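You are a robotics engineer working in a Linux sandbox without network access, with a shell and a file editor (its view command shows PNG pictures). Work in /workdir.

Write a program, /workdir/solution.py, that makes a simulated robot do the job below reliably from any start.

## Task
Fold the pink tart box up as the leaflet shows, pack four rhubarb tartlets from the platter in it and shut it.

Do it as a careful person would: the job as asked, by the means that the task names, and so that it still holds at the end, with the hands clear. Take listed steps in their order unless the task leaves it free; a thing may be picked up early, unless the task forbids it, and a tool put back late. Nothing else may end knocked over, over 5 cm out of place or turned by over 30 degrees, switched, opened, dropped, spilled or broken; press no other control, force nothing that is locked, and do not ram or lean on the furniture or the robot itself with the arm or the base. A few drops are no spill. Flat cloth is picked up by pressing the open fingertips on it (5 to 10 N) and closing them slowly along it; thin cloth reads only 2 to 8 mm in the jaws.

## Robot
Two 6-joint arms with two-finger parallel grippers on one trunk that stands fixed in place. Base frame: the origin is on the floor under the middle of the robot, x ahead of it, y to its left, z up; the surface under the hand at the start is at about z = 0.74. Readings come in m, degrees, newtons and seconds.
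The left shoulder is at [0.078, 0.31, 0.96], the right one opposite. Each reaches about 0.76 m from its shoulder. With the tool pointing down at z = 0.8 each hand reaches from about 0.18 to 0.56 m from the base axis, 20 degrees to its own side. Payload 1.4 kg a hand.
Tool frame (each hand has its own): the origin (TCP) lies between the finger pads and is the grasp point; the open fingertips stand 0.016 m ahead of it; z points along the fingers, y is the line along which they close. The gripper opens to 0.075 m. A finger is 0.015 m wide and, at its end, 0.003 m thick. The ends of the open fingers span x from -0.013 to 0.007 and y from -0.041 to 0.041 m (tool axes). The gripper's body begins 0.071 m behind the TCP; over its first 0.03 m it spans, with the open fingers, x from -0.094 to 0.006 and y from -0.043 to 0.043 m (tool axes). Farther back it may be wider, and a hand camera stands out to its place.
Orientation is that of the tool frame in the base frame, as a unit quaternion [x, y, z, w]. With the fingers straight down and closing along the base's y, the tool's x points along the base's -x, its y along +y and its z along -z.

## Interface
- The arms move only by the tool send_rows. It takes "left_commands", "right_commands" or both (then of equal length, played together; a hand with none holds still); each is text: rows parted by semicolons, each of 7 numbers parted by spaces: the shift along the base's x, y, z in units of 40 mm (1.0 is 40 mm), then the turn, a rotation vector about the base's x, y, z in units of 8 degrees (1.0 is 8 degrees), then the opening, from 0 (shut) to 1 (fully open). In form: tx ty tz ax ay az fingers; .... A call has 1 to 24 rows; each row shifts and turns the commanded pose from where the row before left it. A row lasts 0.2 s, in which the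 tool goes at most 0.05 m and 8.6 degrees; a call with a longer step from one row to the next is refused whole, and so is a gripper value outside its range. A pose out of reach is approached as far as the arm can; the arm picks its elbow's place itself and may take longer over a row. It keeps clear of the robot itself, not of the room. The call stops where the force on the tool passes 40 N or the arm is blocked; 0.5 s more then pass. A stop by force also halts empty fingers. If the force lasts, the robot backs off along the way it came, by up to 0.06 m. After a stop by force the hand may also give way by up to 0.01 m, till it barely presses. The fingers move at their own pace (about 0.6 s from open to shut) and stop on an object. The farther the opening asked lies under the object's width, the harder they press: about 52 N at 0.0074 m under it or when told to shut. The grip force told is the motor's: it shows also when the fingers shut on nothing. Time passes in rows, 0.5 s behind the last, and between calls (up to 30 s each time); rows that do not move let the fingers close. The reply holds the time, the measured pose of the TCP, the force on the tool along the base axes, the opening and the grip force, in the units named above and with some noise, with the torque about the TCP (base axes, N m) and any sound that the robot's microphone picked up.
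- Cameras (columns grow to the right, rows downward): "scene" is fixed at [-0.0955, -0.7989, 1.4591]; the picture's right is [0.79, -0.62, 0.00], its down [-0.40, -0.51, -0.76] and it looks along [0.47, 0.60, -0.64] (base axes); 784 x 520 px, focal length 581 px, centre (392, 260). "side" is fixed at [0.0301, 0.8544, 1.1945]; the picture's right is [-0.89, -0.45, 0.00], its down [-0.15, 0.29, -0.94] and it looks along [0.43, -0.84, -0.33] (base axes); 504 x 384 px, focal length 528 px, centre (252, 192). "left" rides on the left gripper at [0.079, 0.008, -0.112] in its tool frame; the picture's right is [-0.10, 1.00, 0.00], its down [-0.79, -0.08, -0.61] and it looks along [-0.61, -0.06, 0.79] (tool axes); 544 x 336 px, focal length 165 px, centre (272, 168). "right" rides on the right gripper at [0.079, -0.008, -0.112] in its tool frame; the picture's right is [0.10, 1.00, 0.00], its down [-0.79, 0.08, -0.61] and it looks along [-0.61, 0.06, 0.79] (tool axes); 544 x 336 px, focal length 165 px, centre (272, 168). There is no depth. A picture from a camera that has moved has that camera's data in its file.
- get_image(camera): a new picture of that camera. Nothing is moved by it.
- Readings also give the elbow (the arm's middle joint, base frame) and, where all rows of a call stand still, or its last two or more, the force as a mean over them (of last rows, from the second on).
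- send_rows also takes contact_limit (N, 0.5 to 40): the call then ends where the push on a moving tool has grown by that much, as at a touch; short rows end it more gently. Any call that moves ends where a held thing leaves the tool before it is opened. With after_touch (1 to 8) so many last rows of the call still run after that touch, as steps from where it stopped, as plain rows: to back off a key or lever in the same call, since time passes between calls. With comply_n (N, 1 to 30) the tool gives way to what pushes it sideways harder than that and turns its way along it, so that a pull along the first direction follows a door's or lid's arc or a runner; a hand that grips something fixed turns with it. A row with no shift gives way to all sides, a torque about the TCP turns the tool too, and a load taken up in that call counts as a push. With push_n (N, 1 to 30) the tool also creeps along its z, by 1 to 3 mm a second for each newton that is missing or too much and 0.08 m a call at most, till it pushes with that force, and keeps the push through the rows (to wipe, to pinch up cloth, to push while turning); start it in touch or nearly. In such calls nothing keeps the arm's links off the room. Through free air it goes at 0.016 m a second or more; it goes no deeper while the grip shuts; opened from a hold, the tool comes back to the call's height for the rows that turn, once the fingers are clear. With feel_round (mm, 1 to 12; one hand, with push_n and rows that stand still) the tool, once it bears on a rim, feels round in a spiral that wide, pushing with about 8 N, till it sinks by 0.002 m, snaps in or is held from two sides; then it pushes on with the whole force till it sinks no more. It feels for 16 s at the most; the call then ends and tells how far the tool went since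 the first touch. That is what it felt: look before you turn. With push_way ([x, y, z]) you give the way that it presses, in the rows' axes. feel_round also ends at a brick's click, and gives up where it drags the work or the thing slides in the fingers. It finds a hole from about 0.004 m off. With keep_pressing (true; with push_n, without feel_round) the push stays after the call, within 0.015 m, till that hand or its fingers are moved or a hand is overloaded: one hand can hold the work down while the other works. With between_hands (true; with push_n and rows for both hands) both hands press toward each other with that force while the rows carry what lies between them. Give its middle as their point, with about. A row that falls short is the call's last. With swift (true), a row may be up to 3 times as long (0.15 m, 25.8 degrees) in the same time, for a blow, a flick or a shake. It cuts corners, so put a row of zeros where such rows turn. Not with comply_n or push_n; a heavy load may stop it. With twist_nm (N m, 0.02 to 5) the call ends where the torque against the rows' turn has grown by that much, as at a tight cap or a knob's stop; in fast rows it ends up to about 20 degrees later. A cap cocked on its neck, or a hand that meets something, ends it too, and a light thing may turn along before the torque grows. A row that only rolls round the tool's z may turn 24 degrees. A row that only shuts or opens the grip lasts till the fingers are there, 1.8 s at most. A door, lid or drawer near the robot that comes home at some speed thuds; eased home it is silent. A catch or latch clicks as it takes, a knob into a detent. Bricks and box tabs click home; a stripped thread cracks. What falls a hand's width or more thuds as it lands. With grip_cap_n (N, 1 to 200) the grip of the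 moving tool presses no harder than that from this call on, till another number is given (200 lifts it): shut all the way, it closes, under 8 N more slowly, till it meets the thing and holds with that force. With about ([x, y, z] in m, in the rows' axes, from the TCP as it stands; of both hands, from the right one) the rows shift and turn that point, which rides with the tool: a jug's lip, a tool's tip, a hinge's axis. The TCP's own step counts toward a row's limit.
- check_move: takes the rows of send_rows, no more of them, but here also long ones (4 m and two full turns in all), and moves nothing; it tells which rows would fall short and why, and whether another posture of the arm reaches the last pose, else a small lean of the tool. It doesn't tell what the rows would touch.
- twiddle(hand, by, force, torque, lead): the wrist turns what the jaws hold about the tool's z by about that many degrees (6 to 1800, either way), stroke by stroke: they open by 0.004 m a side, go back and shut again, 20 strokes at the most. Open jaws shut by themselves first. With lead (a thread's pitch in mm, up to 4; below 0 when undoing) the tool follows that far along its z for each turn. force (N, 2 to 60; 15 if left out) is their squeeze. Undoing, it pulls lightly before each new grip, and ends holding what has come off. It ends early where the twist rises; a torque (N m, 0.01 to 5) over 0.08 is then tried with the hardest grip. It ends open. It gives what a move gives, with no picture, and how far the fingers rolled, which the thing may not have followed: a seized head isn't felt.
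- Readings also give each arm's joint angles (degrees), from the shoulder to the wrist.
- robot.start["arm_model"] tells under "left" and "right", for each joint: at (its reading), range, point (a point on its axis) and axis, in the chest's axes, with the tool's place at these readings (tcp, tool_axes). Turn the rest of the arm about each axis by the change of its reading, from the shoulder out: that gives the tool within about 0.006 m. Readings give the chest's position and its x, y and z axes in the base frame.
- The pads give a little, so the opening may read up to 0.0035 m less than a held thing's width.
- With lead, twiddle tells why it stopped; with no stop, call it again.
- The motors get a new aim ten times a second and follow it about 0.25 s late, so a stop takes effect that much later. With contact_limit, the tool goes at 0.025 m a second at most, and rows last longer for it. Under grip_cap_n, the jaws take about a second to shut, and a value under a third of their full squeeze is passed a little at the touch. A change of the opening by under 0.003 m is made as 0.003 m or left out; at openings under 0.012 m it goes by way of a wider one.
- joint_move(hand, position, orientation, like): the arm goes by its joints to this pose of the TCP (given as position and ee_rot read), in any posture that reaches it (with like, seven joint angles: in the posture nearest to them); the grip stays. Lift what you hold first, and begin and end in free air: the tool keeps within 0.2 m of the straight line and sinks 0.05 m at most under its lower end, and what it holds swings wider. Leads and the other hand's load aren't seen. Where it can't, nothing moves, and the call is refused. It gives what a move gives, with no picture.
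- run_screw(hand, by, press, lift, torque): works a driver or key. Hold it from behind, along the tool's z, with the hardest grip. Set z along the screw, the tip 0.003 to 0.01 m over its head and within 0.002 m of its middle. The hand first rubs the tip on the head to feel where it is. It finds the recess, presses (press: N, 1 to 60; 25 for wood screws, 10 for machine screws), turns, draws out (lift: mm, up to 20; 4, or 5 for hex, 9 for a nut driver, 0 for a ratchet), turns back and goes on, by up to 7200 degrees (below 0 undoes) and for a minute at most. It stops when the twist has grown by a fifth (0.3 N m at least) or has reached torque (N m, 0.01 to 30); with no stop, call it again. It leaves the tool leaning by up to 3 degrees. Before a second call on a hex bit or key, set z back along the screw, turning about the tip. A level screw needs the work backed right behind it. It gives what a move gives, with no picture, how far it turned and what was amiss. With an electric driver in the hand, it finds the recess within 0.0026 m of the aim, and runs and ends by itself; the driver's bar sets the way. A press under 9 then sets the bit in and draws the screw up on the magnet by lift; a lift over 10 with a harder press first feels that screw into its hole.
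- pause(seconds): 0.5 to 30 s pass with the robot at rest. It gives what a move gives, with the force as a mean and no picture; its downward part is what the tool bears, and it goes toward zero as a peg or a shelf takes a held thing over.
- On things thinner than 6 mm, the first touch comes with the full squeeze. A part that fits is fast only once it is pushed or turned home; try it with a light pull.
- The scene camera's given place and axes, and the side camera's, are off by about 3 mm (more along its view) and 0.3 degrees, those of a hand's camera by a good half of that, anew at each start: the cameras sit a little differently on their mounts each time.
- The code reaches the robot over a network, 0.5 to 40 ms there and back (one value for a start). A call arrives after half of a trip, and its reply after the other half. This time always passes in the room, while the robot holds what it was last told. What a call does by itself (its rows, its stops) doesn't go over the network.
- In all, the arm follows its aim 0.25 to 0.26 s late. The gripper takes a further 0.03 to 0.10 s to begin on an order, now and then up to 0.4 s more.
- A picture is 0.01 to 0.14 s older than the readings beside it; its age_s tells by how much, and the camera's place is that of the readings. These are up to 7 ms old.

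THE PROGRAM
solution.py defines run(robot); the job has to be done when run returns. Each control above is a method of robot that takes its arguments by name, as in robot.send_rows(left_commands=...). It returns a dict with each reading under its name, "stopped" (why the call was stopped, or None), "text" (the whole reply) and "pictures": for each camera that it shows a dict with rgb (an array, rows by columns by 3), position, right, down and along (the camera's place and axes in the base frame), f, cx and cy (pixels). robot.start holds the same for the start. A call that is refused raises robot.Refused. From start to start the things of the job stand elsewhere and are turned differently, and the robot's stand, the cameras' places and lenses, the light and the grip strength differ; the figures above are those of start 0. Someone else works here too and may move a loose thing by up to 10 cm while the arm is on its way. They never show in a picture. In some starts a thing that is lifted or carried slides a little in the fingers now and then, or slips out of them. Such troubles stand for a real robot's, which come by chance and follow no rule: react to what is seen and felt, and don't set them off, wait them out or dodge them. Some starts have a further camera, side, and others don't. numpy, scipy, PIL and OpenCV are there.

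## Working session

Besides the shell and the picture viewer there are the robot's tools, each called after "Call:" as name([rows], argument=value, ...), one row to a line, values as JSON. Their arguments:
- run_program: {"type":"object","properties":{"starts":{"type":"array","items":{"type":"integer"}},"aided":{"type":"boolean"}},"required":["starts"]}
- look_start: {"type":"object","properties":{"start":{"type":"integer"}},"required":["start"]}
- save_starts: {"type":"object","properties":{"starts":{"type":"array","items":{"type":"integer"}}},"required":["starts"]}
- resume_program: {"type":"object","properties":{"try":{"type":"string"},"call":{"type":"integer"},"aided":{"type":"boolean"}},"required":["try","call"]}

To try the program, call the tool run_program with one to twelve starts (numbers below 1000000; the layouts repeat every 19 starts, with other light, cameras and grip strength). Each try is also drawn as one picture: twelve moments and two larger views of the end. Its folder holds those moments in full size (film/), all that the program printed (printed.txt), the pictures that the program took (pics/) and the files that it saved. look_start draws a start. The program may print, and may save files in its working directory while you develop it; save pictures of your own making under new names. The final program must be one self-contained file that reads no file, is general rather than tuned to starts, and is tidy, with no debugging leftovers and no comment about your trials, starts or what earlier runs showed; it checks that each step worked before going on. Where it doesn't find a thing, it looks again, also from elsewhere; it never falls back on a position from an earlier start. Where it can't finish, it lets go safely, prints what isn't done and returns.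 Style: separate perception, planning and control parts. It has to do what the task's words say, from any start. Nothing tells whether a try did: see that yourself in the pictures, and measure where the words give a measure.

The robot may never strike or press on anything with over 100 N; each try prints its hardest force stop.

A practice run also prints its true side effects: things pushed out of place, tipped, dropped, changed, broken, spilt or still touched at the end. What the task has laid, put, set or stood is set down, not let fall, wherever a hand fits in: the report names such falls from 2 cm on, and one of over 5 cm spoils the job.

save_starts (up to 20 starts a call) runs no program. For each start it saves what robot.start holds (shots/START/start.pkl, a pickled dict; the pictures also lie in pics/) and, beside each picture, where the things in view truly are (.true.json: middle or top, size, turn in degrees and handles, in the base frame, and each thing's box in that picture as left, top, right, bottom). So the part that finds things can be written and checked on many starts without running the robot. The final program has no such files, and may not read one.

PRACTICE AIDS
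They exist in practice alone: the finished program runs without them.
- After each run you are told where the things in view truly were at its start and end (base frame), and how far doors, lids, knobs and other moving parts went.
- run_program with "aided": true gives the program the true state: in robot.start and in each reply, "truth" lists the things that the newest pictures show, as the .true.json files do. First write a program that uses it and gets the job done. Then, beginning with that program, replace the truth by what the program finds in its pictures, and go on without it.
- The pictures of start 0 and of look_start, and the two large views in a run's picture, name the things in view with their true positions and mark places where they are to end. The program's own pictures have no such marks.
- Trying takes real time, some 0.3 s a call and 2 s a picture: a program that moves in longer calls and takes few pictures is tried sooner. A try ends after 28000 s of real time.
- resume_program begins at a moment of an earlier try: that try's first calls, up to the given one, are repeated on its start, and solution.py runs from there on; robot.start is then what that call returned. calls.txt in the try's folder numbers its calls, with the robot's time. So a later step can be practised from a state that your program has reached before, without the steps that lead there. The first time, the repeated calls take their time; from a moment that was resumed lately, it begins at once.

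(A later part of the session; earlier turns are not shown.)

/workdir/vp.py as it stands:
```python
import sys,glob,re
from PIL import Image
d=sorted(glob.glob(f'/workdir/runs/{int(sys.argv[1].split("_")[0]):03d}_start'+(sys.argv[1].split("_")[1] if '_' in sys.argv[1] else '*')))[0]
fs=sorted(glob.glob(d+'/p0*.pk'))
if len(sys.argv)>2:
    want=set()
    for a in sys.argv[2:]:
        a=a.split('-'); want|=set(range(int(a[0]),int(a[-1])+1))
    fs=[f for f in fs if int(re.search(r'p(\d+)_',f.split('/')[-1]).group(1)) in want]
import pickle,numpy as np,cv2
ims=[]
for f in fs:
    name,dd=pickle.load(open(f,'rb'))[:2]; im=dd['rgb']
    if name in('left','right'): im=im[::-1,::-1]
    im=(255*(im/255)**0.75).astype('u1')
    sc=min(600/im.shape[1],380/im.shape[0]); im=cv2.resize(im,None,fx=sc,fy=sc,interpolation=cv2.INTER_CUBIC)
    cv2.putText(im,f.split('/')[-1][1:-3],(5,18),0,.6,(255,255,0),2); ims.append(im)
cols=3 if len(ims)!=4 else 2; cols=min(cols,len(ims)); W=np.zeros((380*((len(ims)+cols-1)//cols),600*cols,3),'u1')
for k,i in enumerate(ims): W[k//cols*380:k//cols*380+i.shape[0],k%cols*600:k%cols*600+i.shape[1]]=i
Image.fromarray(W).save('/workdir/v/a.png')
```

```bash
cd /workdir && cat src/h_folds.py src/i_job.py
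```

```text
class Folds(Moves):
    """The motions that fold the box."""

    def raise_panel(self, stroke):
        """Lift a panel off the table: squeeze it from rim to hinge, tilt the hand and clasp it."""
        rig, panel, hand = self.rig, stroke.panel, self.begin(stroke)
        box, width = self.tracker.box, panel.depth + 0.003
        outward = box[:3, :3] @ panel.outward
        self.press(hand, box @ outer_pose(stroke, -2.2, FULL_OPEN, panel.depth + 0.008), PINCH_PUSH, -3 * outward)
        self.tracker.doubt(stroke.name)
        widths = np.arange(width - 0.0025, FULL_OPEN - 0.003, 0.0031)[::-1]
        push, inner = -PINCH_PUSH * Z - 3 * outward, fingertip(stroke.rotation, 0.45 * width, -panel.outward)
        if not rig.follow(hand, [hand.goal] * len(widths), widths, [push] * len(widths), at=inner * (0, 1, 1)):
            raise Stuck("the squeeze was stopped")
        tip = apply(inverse(box) @ hand.pose, fingertip(stroke.rotation, hand.width, panel.outward))
        box = shifted(box, ((tip - panel.pivot) @ panel.outward - panel.depth) * outward)
        rig.glide(hand, [box @ pinch_pose(stroke, t, width, 0.003) for t in np.arange(0, stroke.tilt + 1, 3)], push=push)
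        rig.glide(hand, box @ pinch_pose(stroke, stroke.tilt, width + 0.01, 0), width + 0.01, -4 * Z, rest=1)
        self.box_at(box)
        tools, widths = self.clasp(hand, stroke, 13, 70, 4)
        rig.glide(hand, self.tracker.box @ tools[[-2, -3]], widths[[-2, -3]], step=0.008)
        rig.glide(hand, [hand.target] * 2 + [self.tracker.box @ stroke.tools[0]], FULL_OPEN, step=0.02)
        self.see(hand, {stroke.name: 28})

    def crease(self, stroke):
        """Clasp a raised panel, bend it past upright and hold it there."""
        rig, hand, rest = self.rig, self.begin(stroke), rest_angle(stroke.degrees)

        def bend(start, end):
            angles = np.linspace(start, end, 2 + int(abs(end - start) / 7))[1:]
            rig.glide(hand, [self.tracker.box @ face_pose(stroke, a) for a in angles], push=-4 * Z, degrees=8, rest=1)
            self.check_grip(hand)

        self.tracker.doubt(stroke.name)
        self.clasp(hand, stroke, min(slope_of(stroke.name, self.tracker.angles), 80), 90, 2)
        bend(90, stroke.degrees)
        rig.wait(SET_TIME)
        bend(stroke.degrees, stroke.back)
        self.carried(hand, face_pose(stroke, stroke.back))
        self.let_go(hand)
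        self.see(hand, {"top": 5, "inner": rest - 8} if stroke.name == "inner" else {stroke.name: rest})

    def flatten(self, stroke):
        rig, hand = self.rig, self.begin(stroke)
        self.press(hand, self.tracker.box @ stroke.way[0], FLATTEN_PUSH)
        self.tracker.doubt(stroke.name)
        box = self.tracker.box
        way = shifted(box, apply(hand.pose, TIPS) - apply(box @ stroke.way[0], TIPS)) @ stroke.way
        if not rig.glide(hand, way[1:], stroke.widths[1:], -FLATTEN_PUSH * Z, step=0.003, rest=1):
            raise Stuck("the push was stopped")
        rig.wait(SET_TIME)
        rig.glide(hand, way[-3::-2], stroke.widths[-3::-2], -FLATTEN_PUSH * Z, step=0.005, rest=1)
        self.let_off(hand)
        self.see(hand, {stroke.name: rest_angle(stroke.degrees) - 3})

    def fold_ear(self, stroke):
        rig, name, hand = self.rig, stroke.name, self.begin(stroke, 0.04)
        box, angles, grip = self.tracker.box, self.tracker.angles, stroke.tools[1]
        slant = 0.036 * np.radians(stroke.upright - angles[stroke.wall]) * PANELS[stroke.wall].outward
        self.tracker.doubt(name)
        rig.glide(hand, box @ shifted(grip, slant), step=0.015)
        rig.glide(hand, [hand.target, box @ grip], 0.0, rest=2, grip_cap_n=200)
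        self.check_grip(hand)
        rest = rest_angle(stroke.degrees)
        there, back = (np.arange(stroke.degrees, end, -7.5) for end in (max(angles[name], -12), rest))
        rig.glide(hand, [box @ ear_pose(stroke, a) for a in there[::-1]], degrees=8.2, rest=1)
        rig.wait(SET_TIME)
        self.check_grip(hand)
        rig.glide(hand, [box @ ear_pose(stroke, a) for a in back], degrees=8.2, rest=1)
        self.let_go(hand)
        self.see(hand, {name: rest - 2})

    def swing(self, hand, stroke, tilt, radius, lift):
        """Push the half-raised front wall upright with the outer fingertip, harder if it lags."""
        box, panel, angles = self.tracker.box, stroke.panel, np.linspace(45, 90, 7)
        for force in (4, 6, 8):
            tools = [box @ outer_pose(stroke, tilt, hand.width, *on_face(a, radius)) for a in angles]
            pushes = [force * box[:3, :3] @ turn_deg(panel.axis, a) @ Z * (1, 1, lift) for a in angles]
            self.rig.glide(hand, tools, push=pushes, rest=1)
            tip = apply(inverse(box) @ hand.pose, fingertip(stroke.rotation, hand.width, Y)) - panel.pivot
            reached, angles = np.degrees(np.arctan2(tip[2], tip[1] - CARD / 2)), [90, 90]
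            if reached > 84:
                break
        return reached

    def lift_front(self, stroke):
        """Lift the front wall by the inner wall, then push it upright from below."""
        rig, tracker, hand = self.rig, self.tracker, self.begin(stroke, 0.04)
        if tracker.angles["front"] < 12:
            way = tracker.box @ stroke.lift
            self.seize(hand, way[1])
            tracker.doubt("front")
            for tool in way[2:-2]:
                rig.insist(hand, tool)
            rig.wait(SET_TIME)
            self.check_grip(hand)
            rig.glide(hand, way[-2], rest=1)
            rig.glide(hand, way[[-2, -2, -1]], GAPE, step=0.02)
            self.see(hand, {"front": 20, "inner": tracker.angles["inner"]})
        way = tracker.box @ stroke.shove
        tracker.doubt("front")
        rig.glide(hand, way[:2], FULL_OPEN, step=0.02, degrees=8)
        rig.settle(hand, way[1], 0.003)
        rig.glide(hand, way[2], step=0.008)
        rig.glide(hand, way[3], push=2.5 * Z, step=0.008)
        reached = self.swing(hand, stroke, -45, 0.04, lift=1)
        rig.wait(SET_TIME)
        rig.glide(hand, way[-2:], step=0.015)
        self.see(hand, {"front": rest_angle(reached), "inner": tracker.angles["inner"]})

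    def roll_in(self, stroke):
        """Push the front wall upright, roll the inner wall in and press its tabs home."""
        rig, hand = self.rig, self.begin(stroke)
        box, raised = self.tracker.box, 0
        self.tracker.doubt("front", "inner")
        rig.glide(hand, box @ stroke.shove[1], step=0.015)
        rig.settle(hand, box @ stroke.shove[1], 0.003)
        self.swing(hand, stroke, -52, 0.037, lift=0)
        rig.heard = ""
        for tool, width, down in zip(box @ stroke.roll, stroke.widths, (0, 3, 5, 7, 9, 12)):
            raised += 0.6 * (hand.target[2, 3] - raised - hand.pose[2, 3])
            rig.glide(hand, shifted(tool, raised * Z), [width], -4 * box[:3, 1] - down * Z,
                      step=0.005, degrees=3, rest=1, grip_cap_n=200)
        rig.grip(hand, 0.0)
        if not 0.002 < hand.width < 0.015:
            raise Stuck("the inner wall has not gone down")
        clicks = self.seat(hand, stroke)
        rig.glide(hand, hand.pose, GAPE, rest=1)
        rig.glide(hand, box @ stroke.away, 0.04, step=0.02)
        if not clicks:
            raise Stuck("the tabs have not clicked")
        self.tracker.expect_creases(LOCKED, 2)
        self.eyes.look(hand.side)

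    def seat(self, hand, stroke):
        """Press the roll down with the palm while the jaws work its tabs over the slots."""
        rig, box = self.rig, self.tracker.box
        rig.glide(hand, box @ stroke.seat, 0.016, np.outer((0, 3, 8), -Z) - 2 * box[:3, 1], degrees=4, rest=1, at=PALM)
        self.let_off(rig.other(hand))
        rig.grip(hand, 0.0)
        widths = [0] * 3 + [0.012, 0.012, 0.006] * 3 + [0.012] * 3
        for force in (28, 31, 34, 34, 34):
            pushes = [force / 2] + [force] * (len(widths) - 3) + [force / 2 + 3, 6]
            home = rig.heard.count("click") >= 2
            rig.follow(hand, [hand.q] * len(widths), widths, np.outer(pushes, -Z), at=PALM)
            if home:
                break
        return rig.heard.count("click")

    def lift_back(self, stroke):
        rig, hand = self.rig, self.begin(stroke, 0.04)
        way = self.tracker.box @ stroke.tools
        self.seize(hand, way[1])
        self.tracker.doubt("back")
        rig.glide(hand, way[2:-3], step=0.025)
        rig.wait(SET_TIME)
        rig.glide(hand, way[-3:-1], step=0.025, rest=1)
        self.let_go(hand, 0.05)
        self.see(hand, {"back": 22, "lid": 0, "flap": self.tracker.angles["flap"]})

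    def push_lid(self, hand, stroke, start, end):
        tools = [self.tracker.box @ lid_pose(stroke, a) for a in np.linspace(start, end, 2 + int(abs(end - start) / 5))]
        self.rig.glide(hand, tools, step=0.02, rest=1)
        if end > start and hand.lag(tools[-1]) > 0.015:
            self.rig.glide(hand, tools[np.argmin([hand.lag(tool) for tool in tools[1:]])::-1], step=0.02)
            self.tracker.doubt("back", "lid")
            raise Stuck("something is in the way of the lid")
        self.tracker.expect_creases(lid_angles(end), 3)

    def raise_back(self, stroke):
        hand = self.begin(stroke, 0.0)
        self.push_lid(hand, stroke, slope_of("lid", self.tracker.angles) - 3, LID_UP)
        self.rig.wait(SET_TIME)
        self.push_lid(hand, stroke, LID_UP, 35)
        self.let_go(hand, 0.0)
        self.see(hand, {"back": 40, "lid": 4})

    def shut_lid(self, stroke):
        """One hand brings the lid over and then backs the box; the other tucks the flap in."""
        rig, tracker = self.rig, self.tracker
        strokes = self.planner.choose(tuck_step(tracker.angles), tracker.box)
        if not strokes:
            raise Stuck("no hand reaches the flap")
        pusher = self.begin(stroke, 0.0)
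        self.push_lid(pusher, stroke, slope_of("lid", tracker.angles) - 3, LID_HANDED)
        self.release()
        pusher.holding = stroke
        self.tuck(*strokes)

    def tuck(self, stroke, backstop):
        rig, tracker, hand = self.rig, self.tracker, self.begin(stroke)
        other = rig.other(hand)
        rig.glide(hand, tracker.box @ stroke.way[:2], push=-0.7 * Z, rest=1)
        tracker.expect_creases(lid_angles(TUCK[0][0]), 2)
        hand.holding = stroke
        self.let_go(other, 0.0)
        self.hold(backstop)
        box, hand.holding = tracker.box, None
        tracker.doubt("lid", "flap")
        pushes = [(0, 1), (0, 1), (1, 1), (2, 1), (3, 1), (3, 2), (3, 2), (0, 3), (0, 3), (0, 4)]
        for tool, width, (inward, down) in zip(box @ stroke.way[2:], stroke.widths[2:], pushes):
            rig.glide(hand, tool, [width], -inward * box[:3, 1] - down * Z, step=0.005, degrees=4, rest=1)
        self.let_off(hand)
        rig.grip(hand, 0.0)
        rig.glide(hand, box @ stroke.way[-1], push=-2 * Z, rest=1)
        self.let_off(hand)
        self.let_go(other, 0.0)
        self.see(hand, {"back": 90, "lid": 89, "flap": 90})


class Packing(Moves):
    """The motions that bring a tartlet into the box."""

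    def pack(self, tartlet, spot, pick, place):
        """Take a tartlet (base frame) to a spot in the box. Returns where it then stands in the box."""
        rig, tracker, self.stroke = self.rig, self.tracker, place
        self.park(rig.other(rig.hands[pick.side]))
        hand = self.reach(pick)
        seen = self.eyes.tartlets_near(hand.side, tartlet)
        if len(seen) == 0 or length(seen[0] - tartlet) > 0.02:
            raise Stuck("the tartlet is not where it was")
        above, down = (shifted(tool, seen[0] - tartlet) for tool in tracker.box @ pick.tools)
        rig.glide(hand, [shifted(down, 0.025 * Z), down], step=0.012)
        rig.settle(hand, down, 0.003, 2)
        rig.grip(hand, 0.0, grip_cap_n=4)
        for tool, step in ((above, 0.015), (tracker.box @ place.tools[0], 0.03)):
            rig.glide(hand, tool, step=step)
            if hand.width < 0.03:
                raise Stuck("the tartlet is not in the jaws")
        with contextlib.suppress(Stuck):
            self.eyes.look(hand.side)
            above, down = tracker.box @ place.tools
        rig.glide(hand, [above, shifted(down, -0.002 * Z)], step=0.01, rest=1)
        rig.glide(hand, [hand.target] * 2 + [above], TART_OPENING, step=0.015)
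        seen = apply(inverse(tracker.box), self.eyes.tartlets_near(hand.side, apply(tracker.box, spot)))
        if len(seen) == 0 or length(seen[0] - spot) > ON_SPOT:
            raise Stuck("the tartlet is not in its place")
        return seen[0]


class Unfinished(Exception):
    """A step has failed in all its tries."""


class Job:
    """The steps of the leaflet in their order, each repeated until its result is seen."""
    EARS = ["near back ear", "far back ear", "far front ear", "near front ear"]
    WINGS = ["near wing", "far wing"]

    def __init__(self, robot):
        self.rig = rig = Rig(robot)
        self.eyes, self.tracker, self.table = Eyes(rig), rig.tracker, Table()
        self.planner = Planner(self.tracker, self.table)
        self.folds, self.packing = Folds(rig, self.eyes, self.planner), Packing(rig, self.eyes, self.planner)
        self.loose, self.packed = [], {}

    @property
    def angles(self):
        return self.tracker.angles

    def attempt(self, what, action):
        try:
            action()
            return True
        except (Stuck, self.rig.robot.Refused) as reason:
            print(f"{what}: {reason}")
            return False

    def achieve(self, what, done, action, tries=8):
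        for _ in range(tries):
            if done():
                return
            self.folds.stroke = self.packing.stroke = None
            if not self.attempt(what, action):
                self.recover(what)
            if not done():
                self.planner.failed += filter(None, [self.folds.stroke, self.packing.stroke])
        if not done():
            raise Unfinished(what)

    def recover(self, what):
        """Back off and look at the whole box with all cameras, one hand's from above."""
        def look(choice):
            if choice is not None:
                self.folds.overlook(self.tracker["place"], choice)
            self.eyes.look(*SIDES, *self.eyes.fixed)

        self.attempt("backing off", self.folds.withdraw)
        self.attempt("looking again", lambda: look(None))
        if not any(self.attempt("looking from above", lambda: look(choice)) for choice in range(4)):
            raise Unfinished(what)

    def survey(self):
        """Find the blank and what is round it, and learn from it how the arms truly stand."""
        rig, eyes, folds, tracker = self.rig, self.eyes, self.folds, self.tracker
        for hand in rig.hands.values():
            folds.park(hand)
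        pictures = eyes.pictures([*SIDES, *eyes.fixed])
        eyes.find_blank(pictures)
        self.table.survey(eyes.views(pictures), tracker["place"])
        pictures = pictures[2:]
        for side in reversed(SIDES):
            strokes, seen = folds.lookouts(tracker["place"], [side])[:12], 0
            while strokes and seen < 2:
                hand = folds.reach(strokes.pop(0))
                picture = rig.picture(side)
                if tracker.update([picture]) > eyes.GOOD if seen else eyes.calibrate(picture):
                    pictures, seen = [*pictures, rig.masked(picture)], seen + 1
                strokes.sort(key=lambda s: -length(hand.arm.solve(tracker.box @ s.tools[0])[0] - hand.q))
            if not seen:
                raise Stuck(f"the {side} camera does not show the blank")
            folds.park(rig.hands[side])
        pictures += eyes.pictures(SIDES)
        self.table.platter = self.find_loose(pictures, len(SPOTS))[:, :2]
        self.table.survey(eyes.views(pictures), tracker["place"])

    def find_loose(self, pictures, count):
        """The tartlets outside the box; more pictures are added while fewer than `count` are seen."""
        for attempt in range(5):
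            found = self.eyes.tartlets(pictures)
            if len(found) >= count:
                break
            hints = np.vstack([found[:, :2], self.table.platter])
            spot = hints.mean(0) if len(hints) and attempt < 3 else self.tracker["place"] + (0.45 - 0.08 * attempt) * Y
            pictures += self.eyes.pictures([self.packing.overlook(spot, attempt)])
        return found[:count]

    def fold_panel(self, name, degrees):
        folds = self.folds

        def action():
            if slope_of(name, self.angles) < RAISED:
                folds.raise_panel(folds.prepare(pinch_step(self.angles, name)))
            if slope_of(name, self.angles) >= RAISED:
                folds.crease(folds.prepare(crease_step(self.angles, name, degrees)))

        self.achieve(f"folding the {name} panel", lambda: slope_of(name, self.angles) > rest_angle(degrees) - 12, action)

    def fold_sides(self):
        def trouble(name):
            choice = self.planner.choose(pinch_step(self.angles, name), self.tracker.box, 0.1)
            return choice[0].cost if choice else np.inf

        for name in sorted(("near", "far"), key=trouble):
            self.fold_panel(name, 135)
        self.fold_panel("inner", 120)

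    def fold_ears(self, names=EARS, least=70):
        for k, name in enumerate(names):
            def action():
                later = (ear_step(self.angles, other) for other in names[k + 1:])
                self.folds.fold_ear(self.folds.prepare(ear_step(self.angles, name), later))

            self.achieve(f"folding the {name}", lambda: self.angles[name] > least, action)

    def fold_front(self):
        folds = self.folds

        def action():
            if self.angles["front"] < HALF_UP:
                folds.lift_front(folds.prepare(lift_step(self.angles), [roll_step({**self.angles, "front": 50})]))
            if self.angles["front"] >= HALF_UP:
                folds.roll_in(folds.prepare(roll_step(self.angles)))

        self.achieve("locking the front wall", lambda: self.angles["front"] > 80, action)

    def fold_lid(self):
        folds = self.folds
        self.fold_ears(self.EARS[:2], 87)
        for name in self.WINGS:
            self.fold_panel(name, 100)
        self.fold_panel("flap", 110)
        for name in self.WINGS:
            self.achieve(f"folding the {name}", lambda: self.angles[name] > 87,
                         lambda: folds.flatten(folds.prepare(flatten_step(self.angles, name, 161))))

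    def fold_back(self):
        folds = self.folds

        def action():
            later = [lid_step({**self.angles, "back": 21, "lid": 0}), tuck_step(self.angles)]
            if slope_of("lid", self.angles) < 15:
                folds.lift_back(folds.prepare(back_step(self.angles), later))
            folds.raise_back(folds.prepare(lid_step(self.angles, LID_UP), later))
            folds.release()

        self.achieve("raising the back wall", lambda: self.angles["back"] > 31, action)

    def take_stock(self):
        """See which places in the box are taken, and where the other tartlets are."""
        eyes = self.eyes
        camera = self.packing.overlook(self.tracker["place"])
        eyes.look(camera)
        box, pictures = self.tracker.box, eyes.pictures([camera])
        view, strays = eyes.views(pictures)[0], []
        self.packed = {index: spot for index, spot in enumerate(SPOTS) if is_taken(*view, apply(box, spot))}
        for tartlet in find_tartlets(*view, TABLE + CARD):
            spot = apply(inverse(box), tartlet)
            distances = length(SPOTS - spot)
            if distances.min() < ON_SPOT:
                self.packed[distances.argmin()] = spot
            elif in_box(box, tartlet):
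                strays.append(tartlet)
                self.packed = {k: at for k, at in self.packed.items() if length(at - spot) > 0.045}
        missing = len(SPOTS) - len(self.packed) - len(strays)
        outside = self.find_loose(pictures + eyes.pictures(eyes.fixed), missing) if missing > 0 else []
        self.loose = strays + sorted(outside, key=lambda tartlet: -tartlet[0])
        if len(outside) == len(SPOTS):
            self.table.platter = outside[:, :2]

    def pack_one(self):
        planner, tracker = self.planner, self.tracker
        if not self.loose:
            self.take_stock()
        free = [index for index in range(len(SPOTS)) if index not in self.packed]
        if not free or not self.loose:
            return
        (tartlet, *rest), self.loose = self.loose, []
        if in_box(tracker.box, tartlet):
            free.sort(key=lambda index: length(apply(tracker.box, SPOTS[index]) - tartlet))
        packed = np.reshape(list(self.packed.values()), (-1, 3))
        for _ in range(3):
            spot, *others = apply(inverse(tracker.box), [tartlet, *rest])
            picks = planner.picks(spot, np.vstack([packed, *others]))
            steps = [tart_step(self.angles, SPOTS[index], np.delete(SPOTS, index, 0), TART_OPENING,
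                               sorted({pick.grasp for pick in picks})) for index in free]
            strokes = planner.transfer(picks, steps[0])
            if strokes:
                self.packed[free[0]] = self.packing.pack(tartlet, SPOTS[free[0]], *strokes)
                self.loose = rest
                if not rest:
                    self.take_stock()
                return
            self.packing.move_box(planner.best_place(steps))

    def pack(self):
        for count in range(1, len(SPOTS) + 1):
            self.achieve(f"packing tartlet {count}", lambda: len(self.packed) >= count, self.pack_one)

    def shut(self):
        folds = self.folds
        self.achieve("shutting the lid", lambda: slope_of("lid", self.angles) > 172,
                     lambda: folds.shut_lid(folds.prepare(lid_step(self.angles), [tuck_step(self.angles)])))

    def leave(self):
        self.attempt("letting go", self.folds.withdraw)
        for hand in self.rig.hands.values():
            self.attempt("clearing the hands", lambda: self.folds.park(hand))

    def carry_out(self):
        if not any(self.attempt("finding the box", self.survey) for _ in range(3)):
            raise Unfinished("finding the box")
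        for step in (self.fold_sides, self.fold_ears, self.fold_front, self.fold_lid, self.fold_back, self.pack, self.shut):
            step()


def run(robot):
    job = Job(robot)
    try:
        job.carry_out()
        print("The box is folded, packed and shut.")
    except Unfinished as step:
        print(f"Not done: {step}, and the steps after it.")
    job.leave()
```

```bash
cd /workdir && cat src/f_control.py
```

```text
# =====================================================================================
# Control
# =====================================================================================

ROW_TIME = 0.2
WRIST_DELAY = np.array([0, 0, 0, 0.1, 0.1, 0.1])


class Hand:
    """One arm: its readings, its aim, and how far friction keeps each joint from its aim."""

    def __init__(self, side, tracker, reply):
        self.side, self.tracker, self.model = side, tracker, tracker.arms[side]
        self.motors, self.direction = None, np.zeros(6)
        self.read(reply)
        self.aim = self.motors.copy()
        self.lead = np.zeros(6)
        self.friction = np.radians([[0.27, 1.45, 0.95, 1.0, 0.95, 0.8]] * 2)
        self.opening = self.width
        self.goal = self.q
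        self.holding = None
        self.adrift = False
        self.extra = np.zeros(6)

    def read(self, reply):
        side = self.side
        motors = np.radians(reply[f"{side}_joint angles"])[Arm.JOINTS]
        tool, jac = self.model.jacobian(motors)
        rest = np.array(reply[f"{side}_position"]) - tool[:3, 3]
        motors += jac[:3].T @ np.linalg.solve(jac[:3] @ jac[:3].T + 0.04 * np.eye(3), rest)
        if self.motors is not None:
            change = motors - self.motors
            change[np.abs(change) < np.radians(0.12)] = 0
            self.direction = np.clip(self.direction + change / np.radians(0.2), -1, 1)
            self.tracker.arm_moved(side, change)
        self.motors = motors
        self.width = reply[f"{side}_gripper_width"]
        self.squeeze = reply[f"{side}_grasp_force"]

    @property
    def arm(self):
        return self.tracker.arm(self.side)

    @property
    def q(self):
        return self.motors + self.tracker.joint_error(self.side, self.motors, self.direction)

    @property
    def pose(self):
        return self.arm.forward(self.q)

    @property
    def target(self):
        return self.arm.forward(self.goal)

    def lag(self, tool):
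        """How far the fingertips are from those of a tool pose."""
        return length(apply(self.pose, TIPS) - apply(tool, TIPS))

    def aims(self, path, pushes=None, at=TIPS):
        """Motor aims that make the arm follow true joint angles and push with given forces."""
        result, before = [], self.goal
        for k, q in enumerate(path):
            change, before = q - before, q
            moving = np.abs(change) > np.radians(0.04)
            self.lead = np.where(moving, np.sign(change), self.lead)
            push = np.zeros(3) if pushes is None else pushes[k]
            lead, load = self.lead * (length(push) < 8), self.arm.strain(q, push, at)
            drag = np.where(lead > 0, self.friction[0], self.friction[1]) * lead
            ahead = (path[k + 1] - q) / ROW_TIME * WRIST_DELAY if k + 1 < len(path) else 0
            result.append(q - self.tracker.joint_error(self.side, q, lead) + drag + load + ahead)
        self.goal = path[-1]
        return result

    def learn_friction(self):
        """After a free move, the distance of each joint from its aim is its friction."""
        lag = (self.aim - self.motors) * self.lead
        for j in np.flatnonzero(self.lead * self.direction > 0.5):
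            row = 0 if self.lead[j] > 0 else 1
            self.friction[row, j] += 0.4 * (np.clip(lag[j], -0.003, 0.045) - self.friction[row, j])

    def rows(self, aims, openings):
        rows = []
        for aim, opening in zip(aims, openings):
            step = difference(self.model.forward(self.aim), self.model.forward(aim))
            values = [*step[:3] / 0.04, *np.degrees(step[3:]) / 8, min(1, opening / FULL_OPEN)]
            rows.append(" ".join(f"{v:.5f}" for v in values))
            self.aim, self.opening = aim, opening
        return ";".join(rows)


class Rig:
    """Both arms and the cameras."""

    def __init__(self, robot):
        self.robot = robot
        start = robot.start
        chest = pose(np.array(start["chest axes"]).T, np.round(start["chest position"], 3))
        self.tracker = Tracker({s: Arm(start["arm_model"][s], chest) for s in SIDES})
        self.hands = {side: Hand(side, self.tracker, start) for side in SIDES}
        self.reply, self.heard = start, ""

    def take(self, reply):
        self.reply = reply
        self.heard += reply.get("heard") or ""
        for hand in self.hands.values():
            hand.read(reply)

    def picture(self, name, data=None):
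        data = data or self.robot.get_image(camera=name)["pictures"][name]
        picture = Picture(data)
        picture.name = name
        picture.joints = {s: (h.motors.copy(), h.direction.copy()) for s, h in self.hands.items()}
        picture.widths = {s: h.width for s, h in self.hands.items()}
        return self.masked(picture)

    def masked(self, picture):
        """Mark the robot, as it stands now, in a picture."""
        centres, radii = map(np.concatenate, zip(*(h.arm.balls(h.q, h.width) for h in self.hands.values())))
        picture.hide(centres, radii + 0.003, self.tracker.camera(picture)[0])
        return picture

    def send(self, hand, aims, opening=None, tries=3, **options):
        """Send motor aims, one a row; long steps are split. False if the arm was stopped."""
        openings = np.broadcast_to(hand.opening if opening is None else opening, len(aims))
        steps, before = [], hand.aim
        for aim, width in zip(aims, openings):
            aim = np.clip(aim, hand.model.low + 0.005, hand.model.high - 0.005)
            step = difference(hand.model.forward(before), hand.model.forward(aim))
            count = 1 + int(max(np.linalg.norm(step[:3]) / 0.048, np.linalg.norm(step[3:]) / 0.145))
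            steps += [(before + (aim - before) * (i + 1) / count, width) for i in range(count)]
            before = aim
        for first in range(0, len(steps), 24):
            rows = hand.rows(*zip(*steps[first:first + 24]))
            self.take(self.robot.send_rows(**{f"{hand.side}_commands": rows}, **options))
            stop = self.reply["stopped"] or ""
            if stop or "out of reach" in self.reply["text"]:
                hand.aim, hand.goal = hand.motors.copy(), hand.q
                other = self.other(hand)
                if stop:
                    hand.adrift = other.adrift = True
                    kept, other.aim = other.aim, other.motors.copy()
                    if other.holding and tries:
                        self.send(other, [kept], tries=0)
                row = re.search(r"row (\d+)", stop)
                if row and tries > 1 and "force" not in stop:
                    left = steps[first + int(row[1]) - ("held thing" in stop):]
                    return bool(left) and self.send(hand, *zip(*left), tries - 1, **options)
                return False
        return True

    def anchor(self, hand):
        """After a stop the commanded pose is not known; a joint move sets it anew."""
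        tool = hand.model.forward(hand.motors)
        hand.aim, hand.adrift = hand.motors.copy(), False
        self.take(self.robot.joint_move(
            hand=hand.side, position=tool[:3, 3].tolist(),
            orientation=Rotation.from_matrix(tool[:3, :3]).as_quat().tolist(),
            like=np.insert(np.degrees(hand.motors), 2, 0).tolist()))
        hand.goal = hand.q

    def follow(self, hand, path, opening=None, pushes=None, rest=0, firmly=False, at=TIPS, **options):
        if not firmly:
            hand.extra = np.zeros(6)
        aims = [aim + hand.extra for aim in hand.aims(path, pushes, at)]
        openings = list(np.broadcast_to(hand.opening if opening is None else opening, len(aims)))
        done = self.send(hand, aims + aims[-1:] * rest, openings + openings[-1:] * rest, **options)
        hand.goal = path[-1] if done else hand.q
        return done

    def settle(self, hand, goal, tolerance=0.0018, tries=4):
        """Work the fingertips in free air up to a pose; the sticky big joints move least."""
        for _ in range(tries):
            hand.learn_friction()
            tool, jac = hand.arm.jacobian(hand.q)
            error = apply(goal, TIP * Z) - apply(tool, TIP * Z)
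            if np.linalg.norm(error) < tolerance:
                break
            hand.goal = hand.q
            if np.linalg.norm(error) > 0.007:
                target = hand.arm.solve(goal)[0]
            else:
                ease = np.array([0.3, 0, 0.6, 1, 1, 0])
                step = ease * (jac[:3].T @ np.linalg.solve(
                    jac[:3] * ease @ jac[:3].T + 3e-4 * np.eye(3), error))
                target = hand.q + step * (np.abs(step) > np.radians(0.08))
            self.nudge(hand, target - hand.q)
        hand.goal = hand.q

    def nudge(self, hand, change):
        lead = np.where(change != 0, np.sign(change), hand.lead)
        fresh = hand.motors + change + np.where(lead > 0, *hand.friction) * lead
        self.send(hand, [np.where(change != 0, fresh, hand.aim)] * 2)
        hand.lead = lead

    def glide(self, hand, tools, opening=None, push=None, step=0.01, degrees=6.0, **options):
        """Straight lines through poses, with one opening and push for all or one for each."""
        tools = np.reshape(tools, (-1, 4, 4))
        pushes = np.broadcast_to(0.0 if push is None else push, (len(tools), 3))
        legs = [line(a, b, step, degrees) for a, b in zip([hand.target, *tools], tools)]
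        before = [hand.target, *itertools.chain(*legs)][-2]
        last = difference(before, tools[-1])
        if length(last[:3]) + 0.18 * length(last[3:]) > 0.008:
            legs[-1][-1:] = [moved(before, share * last) for share in (0.55, 0.85, 1)]
        counts = [len(leg) for leg in legs]
        path, margin = hand.arm.solve(np.concatenate(legs))
        if margin.min() < -12:
            raise Stuck(f"the {hand.side} hand does not reach")
        path = np.clip(path, hand.arm.low, hand.arm.high)
        if np.ndim(opening):
            before = [hand.opening, *opening]
            opening = np.concatenate([np.linspace(a, b, n + 1)[1:] * (b > 0)
                                      for a, b, n in zip(before, opening, counts)])
        return self.follow(hand, path, opening, np.repeat(pushes, counts, 0), **options)

    def insist(self, hand, tool, opening=None, push=None, most=14, tolerance=0.004, tries=2):
        """Reach a pose against a springy load by aiming beyond it, with `most` newtons."""
        for _ in range(tries):
            if not self.glide(hand, tool, opening, push, firmly=True):
                return False
            hand.extra = hand.extra + hand.goal - hand.q
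            jacobian = hand.arm.jacobian(hand.q)[1]
            force = np.linalg.lstsq(jacobian[:3].T, hand.extra * Arm.STIFFNESS, rcond=None)[0]
            hand.extra *= min(1, most / (length(force) + 1e-9))
            if length(apply(hand.pose, TIP * Z) - apply(tool, TIP * Z)) < tolerance:
                return True
        return False

    def grip(self, hand, opening, rows=2, **options):
        return self.send(hand, [hand.aim] * rows, opening, **options)

    def wait(self, seconds):
        self.take(self.robot.pause(seconds=seconds))

    def other(self, hand):
        return self.hands[SIDES[1 - SIDES.index(hand.side)]]
```

```bash
cd /workdir && grep -nE '^==|=>|!' runs/091_start32/trace.txt | cut -c1-260 | sed -n 1,70p
```

```text
14:=> CK survey 22 42
15:== 22 raise_panel near r0.1 370,-52,-13
22:   ! 30 stopped row 5 (right hand): the force on the tool passed its limit at 40 N (the readings are from after the stop); the commanded pose is now the measured one
24:=> 30 raise_panel near r0.1 b2,-4,0
25:=> PRINT 30 folding the near panel: the squeeze was stopped
34:== 45 raise_panel near r0.1 370,-54,-13
50:=> 62 raise_panel near r0.1 b4,-2,0 N=28
51:== 62 crease near r0.1 387,-53,-12
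62:=> 75 crease near r0.1 b3,-3,0 N=77
63:== 75 raise_panel far r0.3 376,-58,-11
78:=> 91 raise_panel far r0.3 b3,-3,0 F=27
79:== 91 crease far r0.1 352,-55,-10
86:   ! 98 right hand out of reach, appro row 1 (row 1: the arm can't take that pose from this posture; short by 0.0 m and 4.0 degrees)
91:=> 104 crease far r0.1 b1,-3,-1 F=71
92:== 104 raise_panel inner l0.1 334,-60,-10
108:=> 122 raise_panel inner l0.1 b1,-4,0 in=25
109:== 122 crease inner l0.0 334,-79,-11
121:=> 136 crease inner l0.0 b2,-3,0 in=61 top=3
122:=> CK fold_sides 136 249
123:== 136 move_box 331,-86,-11
129:=> 141 move_box b2,-3,0 F=55
130:=> PRINT 141 folding the near back ear: the jaws are empty
136:== 152 move_box 340,-88,-12
144:=> 161 move_box b2,-4,0 F=71
145:== 161 hold inner l0.0 367,-57,5
151:== 166 fold_ear near back ear r0.0 367,-59,5
160:=> 179 fold_ear near back ear r0.0 b1,-3,0 in=66 NB=92
161:== 179 fold_ear far back ear r0.0 367,-63,4
170:=> 191 fold_ear far back ear r0.0 b1,-4,0 FB=80 F=68
172:== 192 hold near r0.4 361,-66,2
178:== 197 fold_ear far front ear l0.0 361,-63,2
187:=> 209 fold_ear far front ear l0.0 b1,-4,0 N=81 FF=91 in=61 F=71
189:== 210 move_box 352,-63,3
198:=> 220 move_box b3,-2,0 N=78
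199:== 220 hold far r0.4 362,-62,-17
206:== 226 fold_ear near front ear l0.0 359,-56,-17
215:=> 238 fold_ear near front ear l0.0 b3,-2,0 F=76 NF=92
216:=> CK fold_ears 238 488
218:== 239 hold pin r0.0 360,-59,-17
226:== 250 lift_front inner l0.0 352,-60,-17
244:=> 273 lift_front inner l0.0 b3,-2,0 fr=48 F=71
247:== 275 hold straddle r0.3 350,-57,-16
248:== 275 hold far l0.4 350,-57,-16
261:=> PRINT 290 locking the front wall: the fingertips have missed the back ears
270:== 304 hold straddle r0.4 351,-56,-14
271:== 304 hold far l0.2 351,-56,-14
283:=> PRINT 318 locking the front wall: the fingertips have missed the back ears
292:== 332 hold straddle r0.3 354,-56,-13
293:== 332 hold far l0.4 354,-56,-13
305:=> PRINT 346 locking the front wall: the fingertips have missed the back ears
314:== 361 hold straddle r0.1 361,-63,-11
315:== 361 hold near l0.4 361,-63,-11
328:=> PRINT 377 locking the front wall: the fingertips have missed the back ears
337:== 392 hold straddle r0.4 358,-64,-11
338:== 392 hold far l0.2 358,-64,-11
351:=> PRINT 408 locking the front wall: the fingertips have missed the back ears
360:== 423 hold straddle r0.3 357,-63,-10
361:== 423 hold far l0.2 357,-63,-10
374:=> PRINT 439 locking the front wall: the fingertips have missed the back ears
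383:== 454 hold straddle r0.1 359,-63,-9
384:== 454 hold near l0.4 359,-63,-9
397:=> PRINT 470 locking the front wall: the fingertips have missed the back ears
406:== 485 hold straddle r0.4 356,-65,-10
407:== 485 hold far l0.2 356,-65,-10
420:=> PRINT 501 locking the front wall: the fingertips have missed the back ears
429:=> PRINT 516 UNFINISHED locking the front wall
```

```bash
cd /workdir && sed -n 244,270p runs/091_start32/trace.txt | cut -c1-300; sed -n 314,329p runs/091_start32/trace.txt | cut -c1-300;  python3 vp.py 91_32 283 297 298 370
```

```text
=> 273 lift_front inner l0.0 b3,-2,0 fr=48 F=71
274 let_off r -10,-46,0 d4,4,6 w0.0 F1,-1,18 g44 b3,-2,0 
275 let_off r -23,-58,55 d-8,-9,-14 w0.0 F0,-1,-2 g44 b2,-2,0 
== 275 hold straddle r0.3 350,-57,-16
== 275 hold far l0.4 350,-57,-16
276 travel r 21,-364,208 d-8,-13,-14 w0.0 F1,0,-1 g44 b2,-2,0 
277 travel l 85,61,80 d0,2,-2 w32.3 F0,1,2 g0 b2,-2,0 
278 LOOK le 71 e3,-1,0 in60-5 top3+5 NF92+4 
279 seize l 97,22,36 d-2,1,0 w32.3 F-3,2,1 g0 b3,-1,0 
280 seize l 100,20,37 d1,0,1 w2.0 F-4,2,1 g58 b16,-2,0 F=91 
281 hold l 92,22,36 d6,2,1 w2.0 F5,-2,2 g58 b10,-1,0 
282 travel r -12,-103,78 d-12,-13,-23 w74.3 F0,0,1 g0 b9,-1,0 
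283 LOOK ri 84 e2,-4,0 in60-6 top3+5 
284 square_up r -24,-104,34 d-13,-14,-25 w74.3 F1,0,2 g0 b3,-3,0 NB=96 
288 square_up r -17,-99,44 d0,0,0 w74.3 F-2,-1,1 g0 b3,-3,0 NB=93 
289 square_up r -14,-98,27 d-14,-9,-14 w74.1 F-5,1,7 g0 b3,-3,0 NB=104 FB=85 
290 square_up r -34,-119,7 d-20,-21,-20 w74.1 F-2,2,16 g0 b3,-3,0 NB=95 FB=80 
=> PRINT 290 locking the front wall: the fingertips have missed the back ears
291 withdraw r -35,-121,4 d-1,-1,-3 w73.6 F-5,2,28 g0 b3,-3,0 
292 let_go r -35,-144,63 d-6,-9,-12 w74.3 F0,1,-2 g0 b3,-3,0 NB=92 
293 withdraw l 85,19,37 d0,0,0 w2.0 F2,-2,0 g58 b3,-3,0 
294 let_go l 82,64,85 d-1,-1,-5 w32.1 F1,0,-2 g0 b-3,-2,1 F=71 
298 LOOK leriscsi 87 e1,-3,0 in60-5 top3+4 
299 travel r 12,-365,209 d-8,-12,-12 w74.3 F1,0,-2 g0 b2,-2,0 
300 travel l -8,3,156 d0,0,-4 w74.5 F1,1,-1 g0 b2,-2,0 
304 LOOK leriscsi 84 e1,-3,-1 in60-7 NF92+5 top3+4 fr47+5 
== 304 hold straddle r0.4 351,-56,-14
== 361 hold straddle r0.1 361,-63,-11
== 361 hold near l0.4 361,-63,-11
362 travel r -27,-360,207 d-11,-11,-15 w74.3 F2,-1,1 g0 b3,-2,0 
364 travel l -85,86,81 d0,2,-1 w32.1 F0,0,1 g0 b3,-2,0 
365 LOOK le 85 e3,0,0 top3+4 
366 seize l -94,49,34 d0,4,-1 w32.1 F-2,2,0 g0 b3,1,0 
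367 seize l -89,47,36 d5,1,0 w2.0 F0,2,1 g58 b0,-2,0 N=90 
368 hold l -88,47,34 d-3,1,-1 w2.0 F-2,2,3 g58 b0,-2,0 N=92 
369 travel r -11,-100,87 d-11,-10,-15 w74.3 F0,0,2 g0 b0,-2,0 
370 LOOK ri 89 e2,-4,0 top3+4 
371 square_up r 5,-102,51 d-13,-12,-14 w74.1 F-3,-1,5 g0 b3,-3,0 
375 square_up r 5,-101,51 d0,0,0 w74.2 F-2,-2,2 g0 b3,-3,0 
376 square_up r -11,-100,26 d-11,-10,-16 w74.3 F2,1,0 g0 b3,-3,0 NB=108 
377 square_up r -27,-115,4 d-16,-14,-22 w74.1 F0,1,14 g0 b3,-3,0 NB=132 
=> PRINT 377 locking the front wall: the fingertips have missed the back ears
378 withdraw r -28,-116,1 d-1,-1,-3 w73.8 F-1,2,23 g0 b3,-3,0 
```

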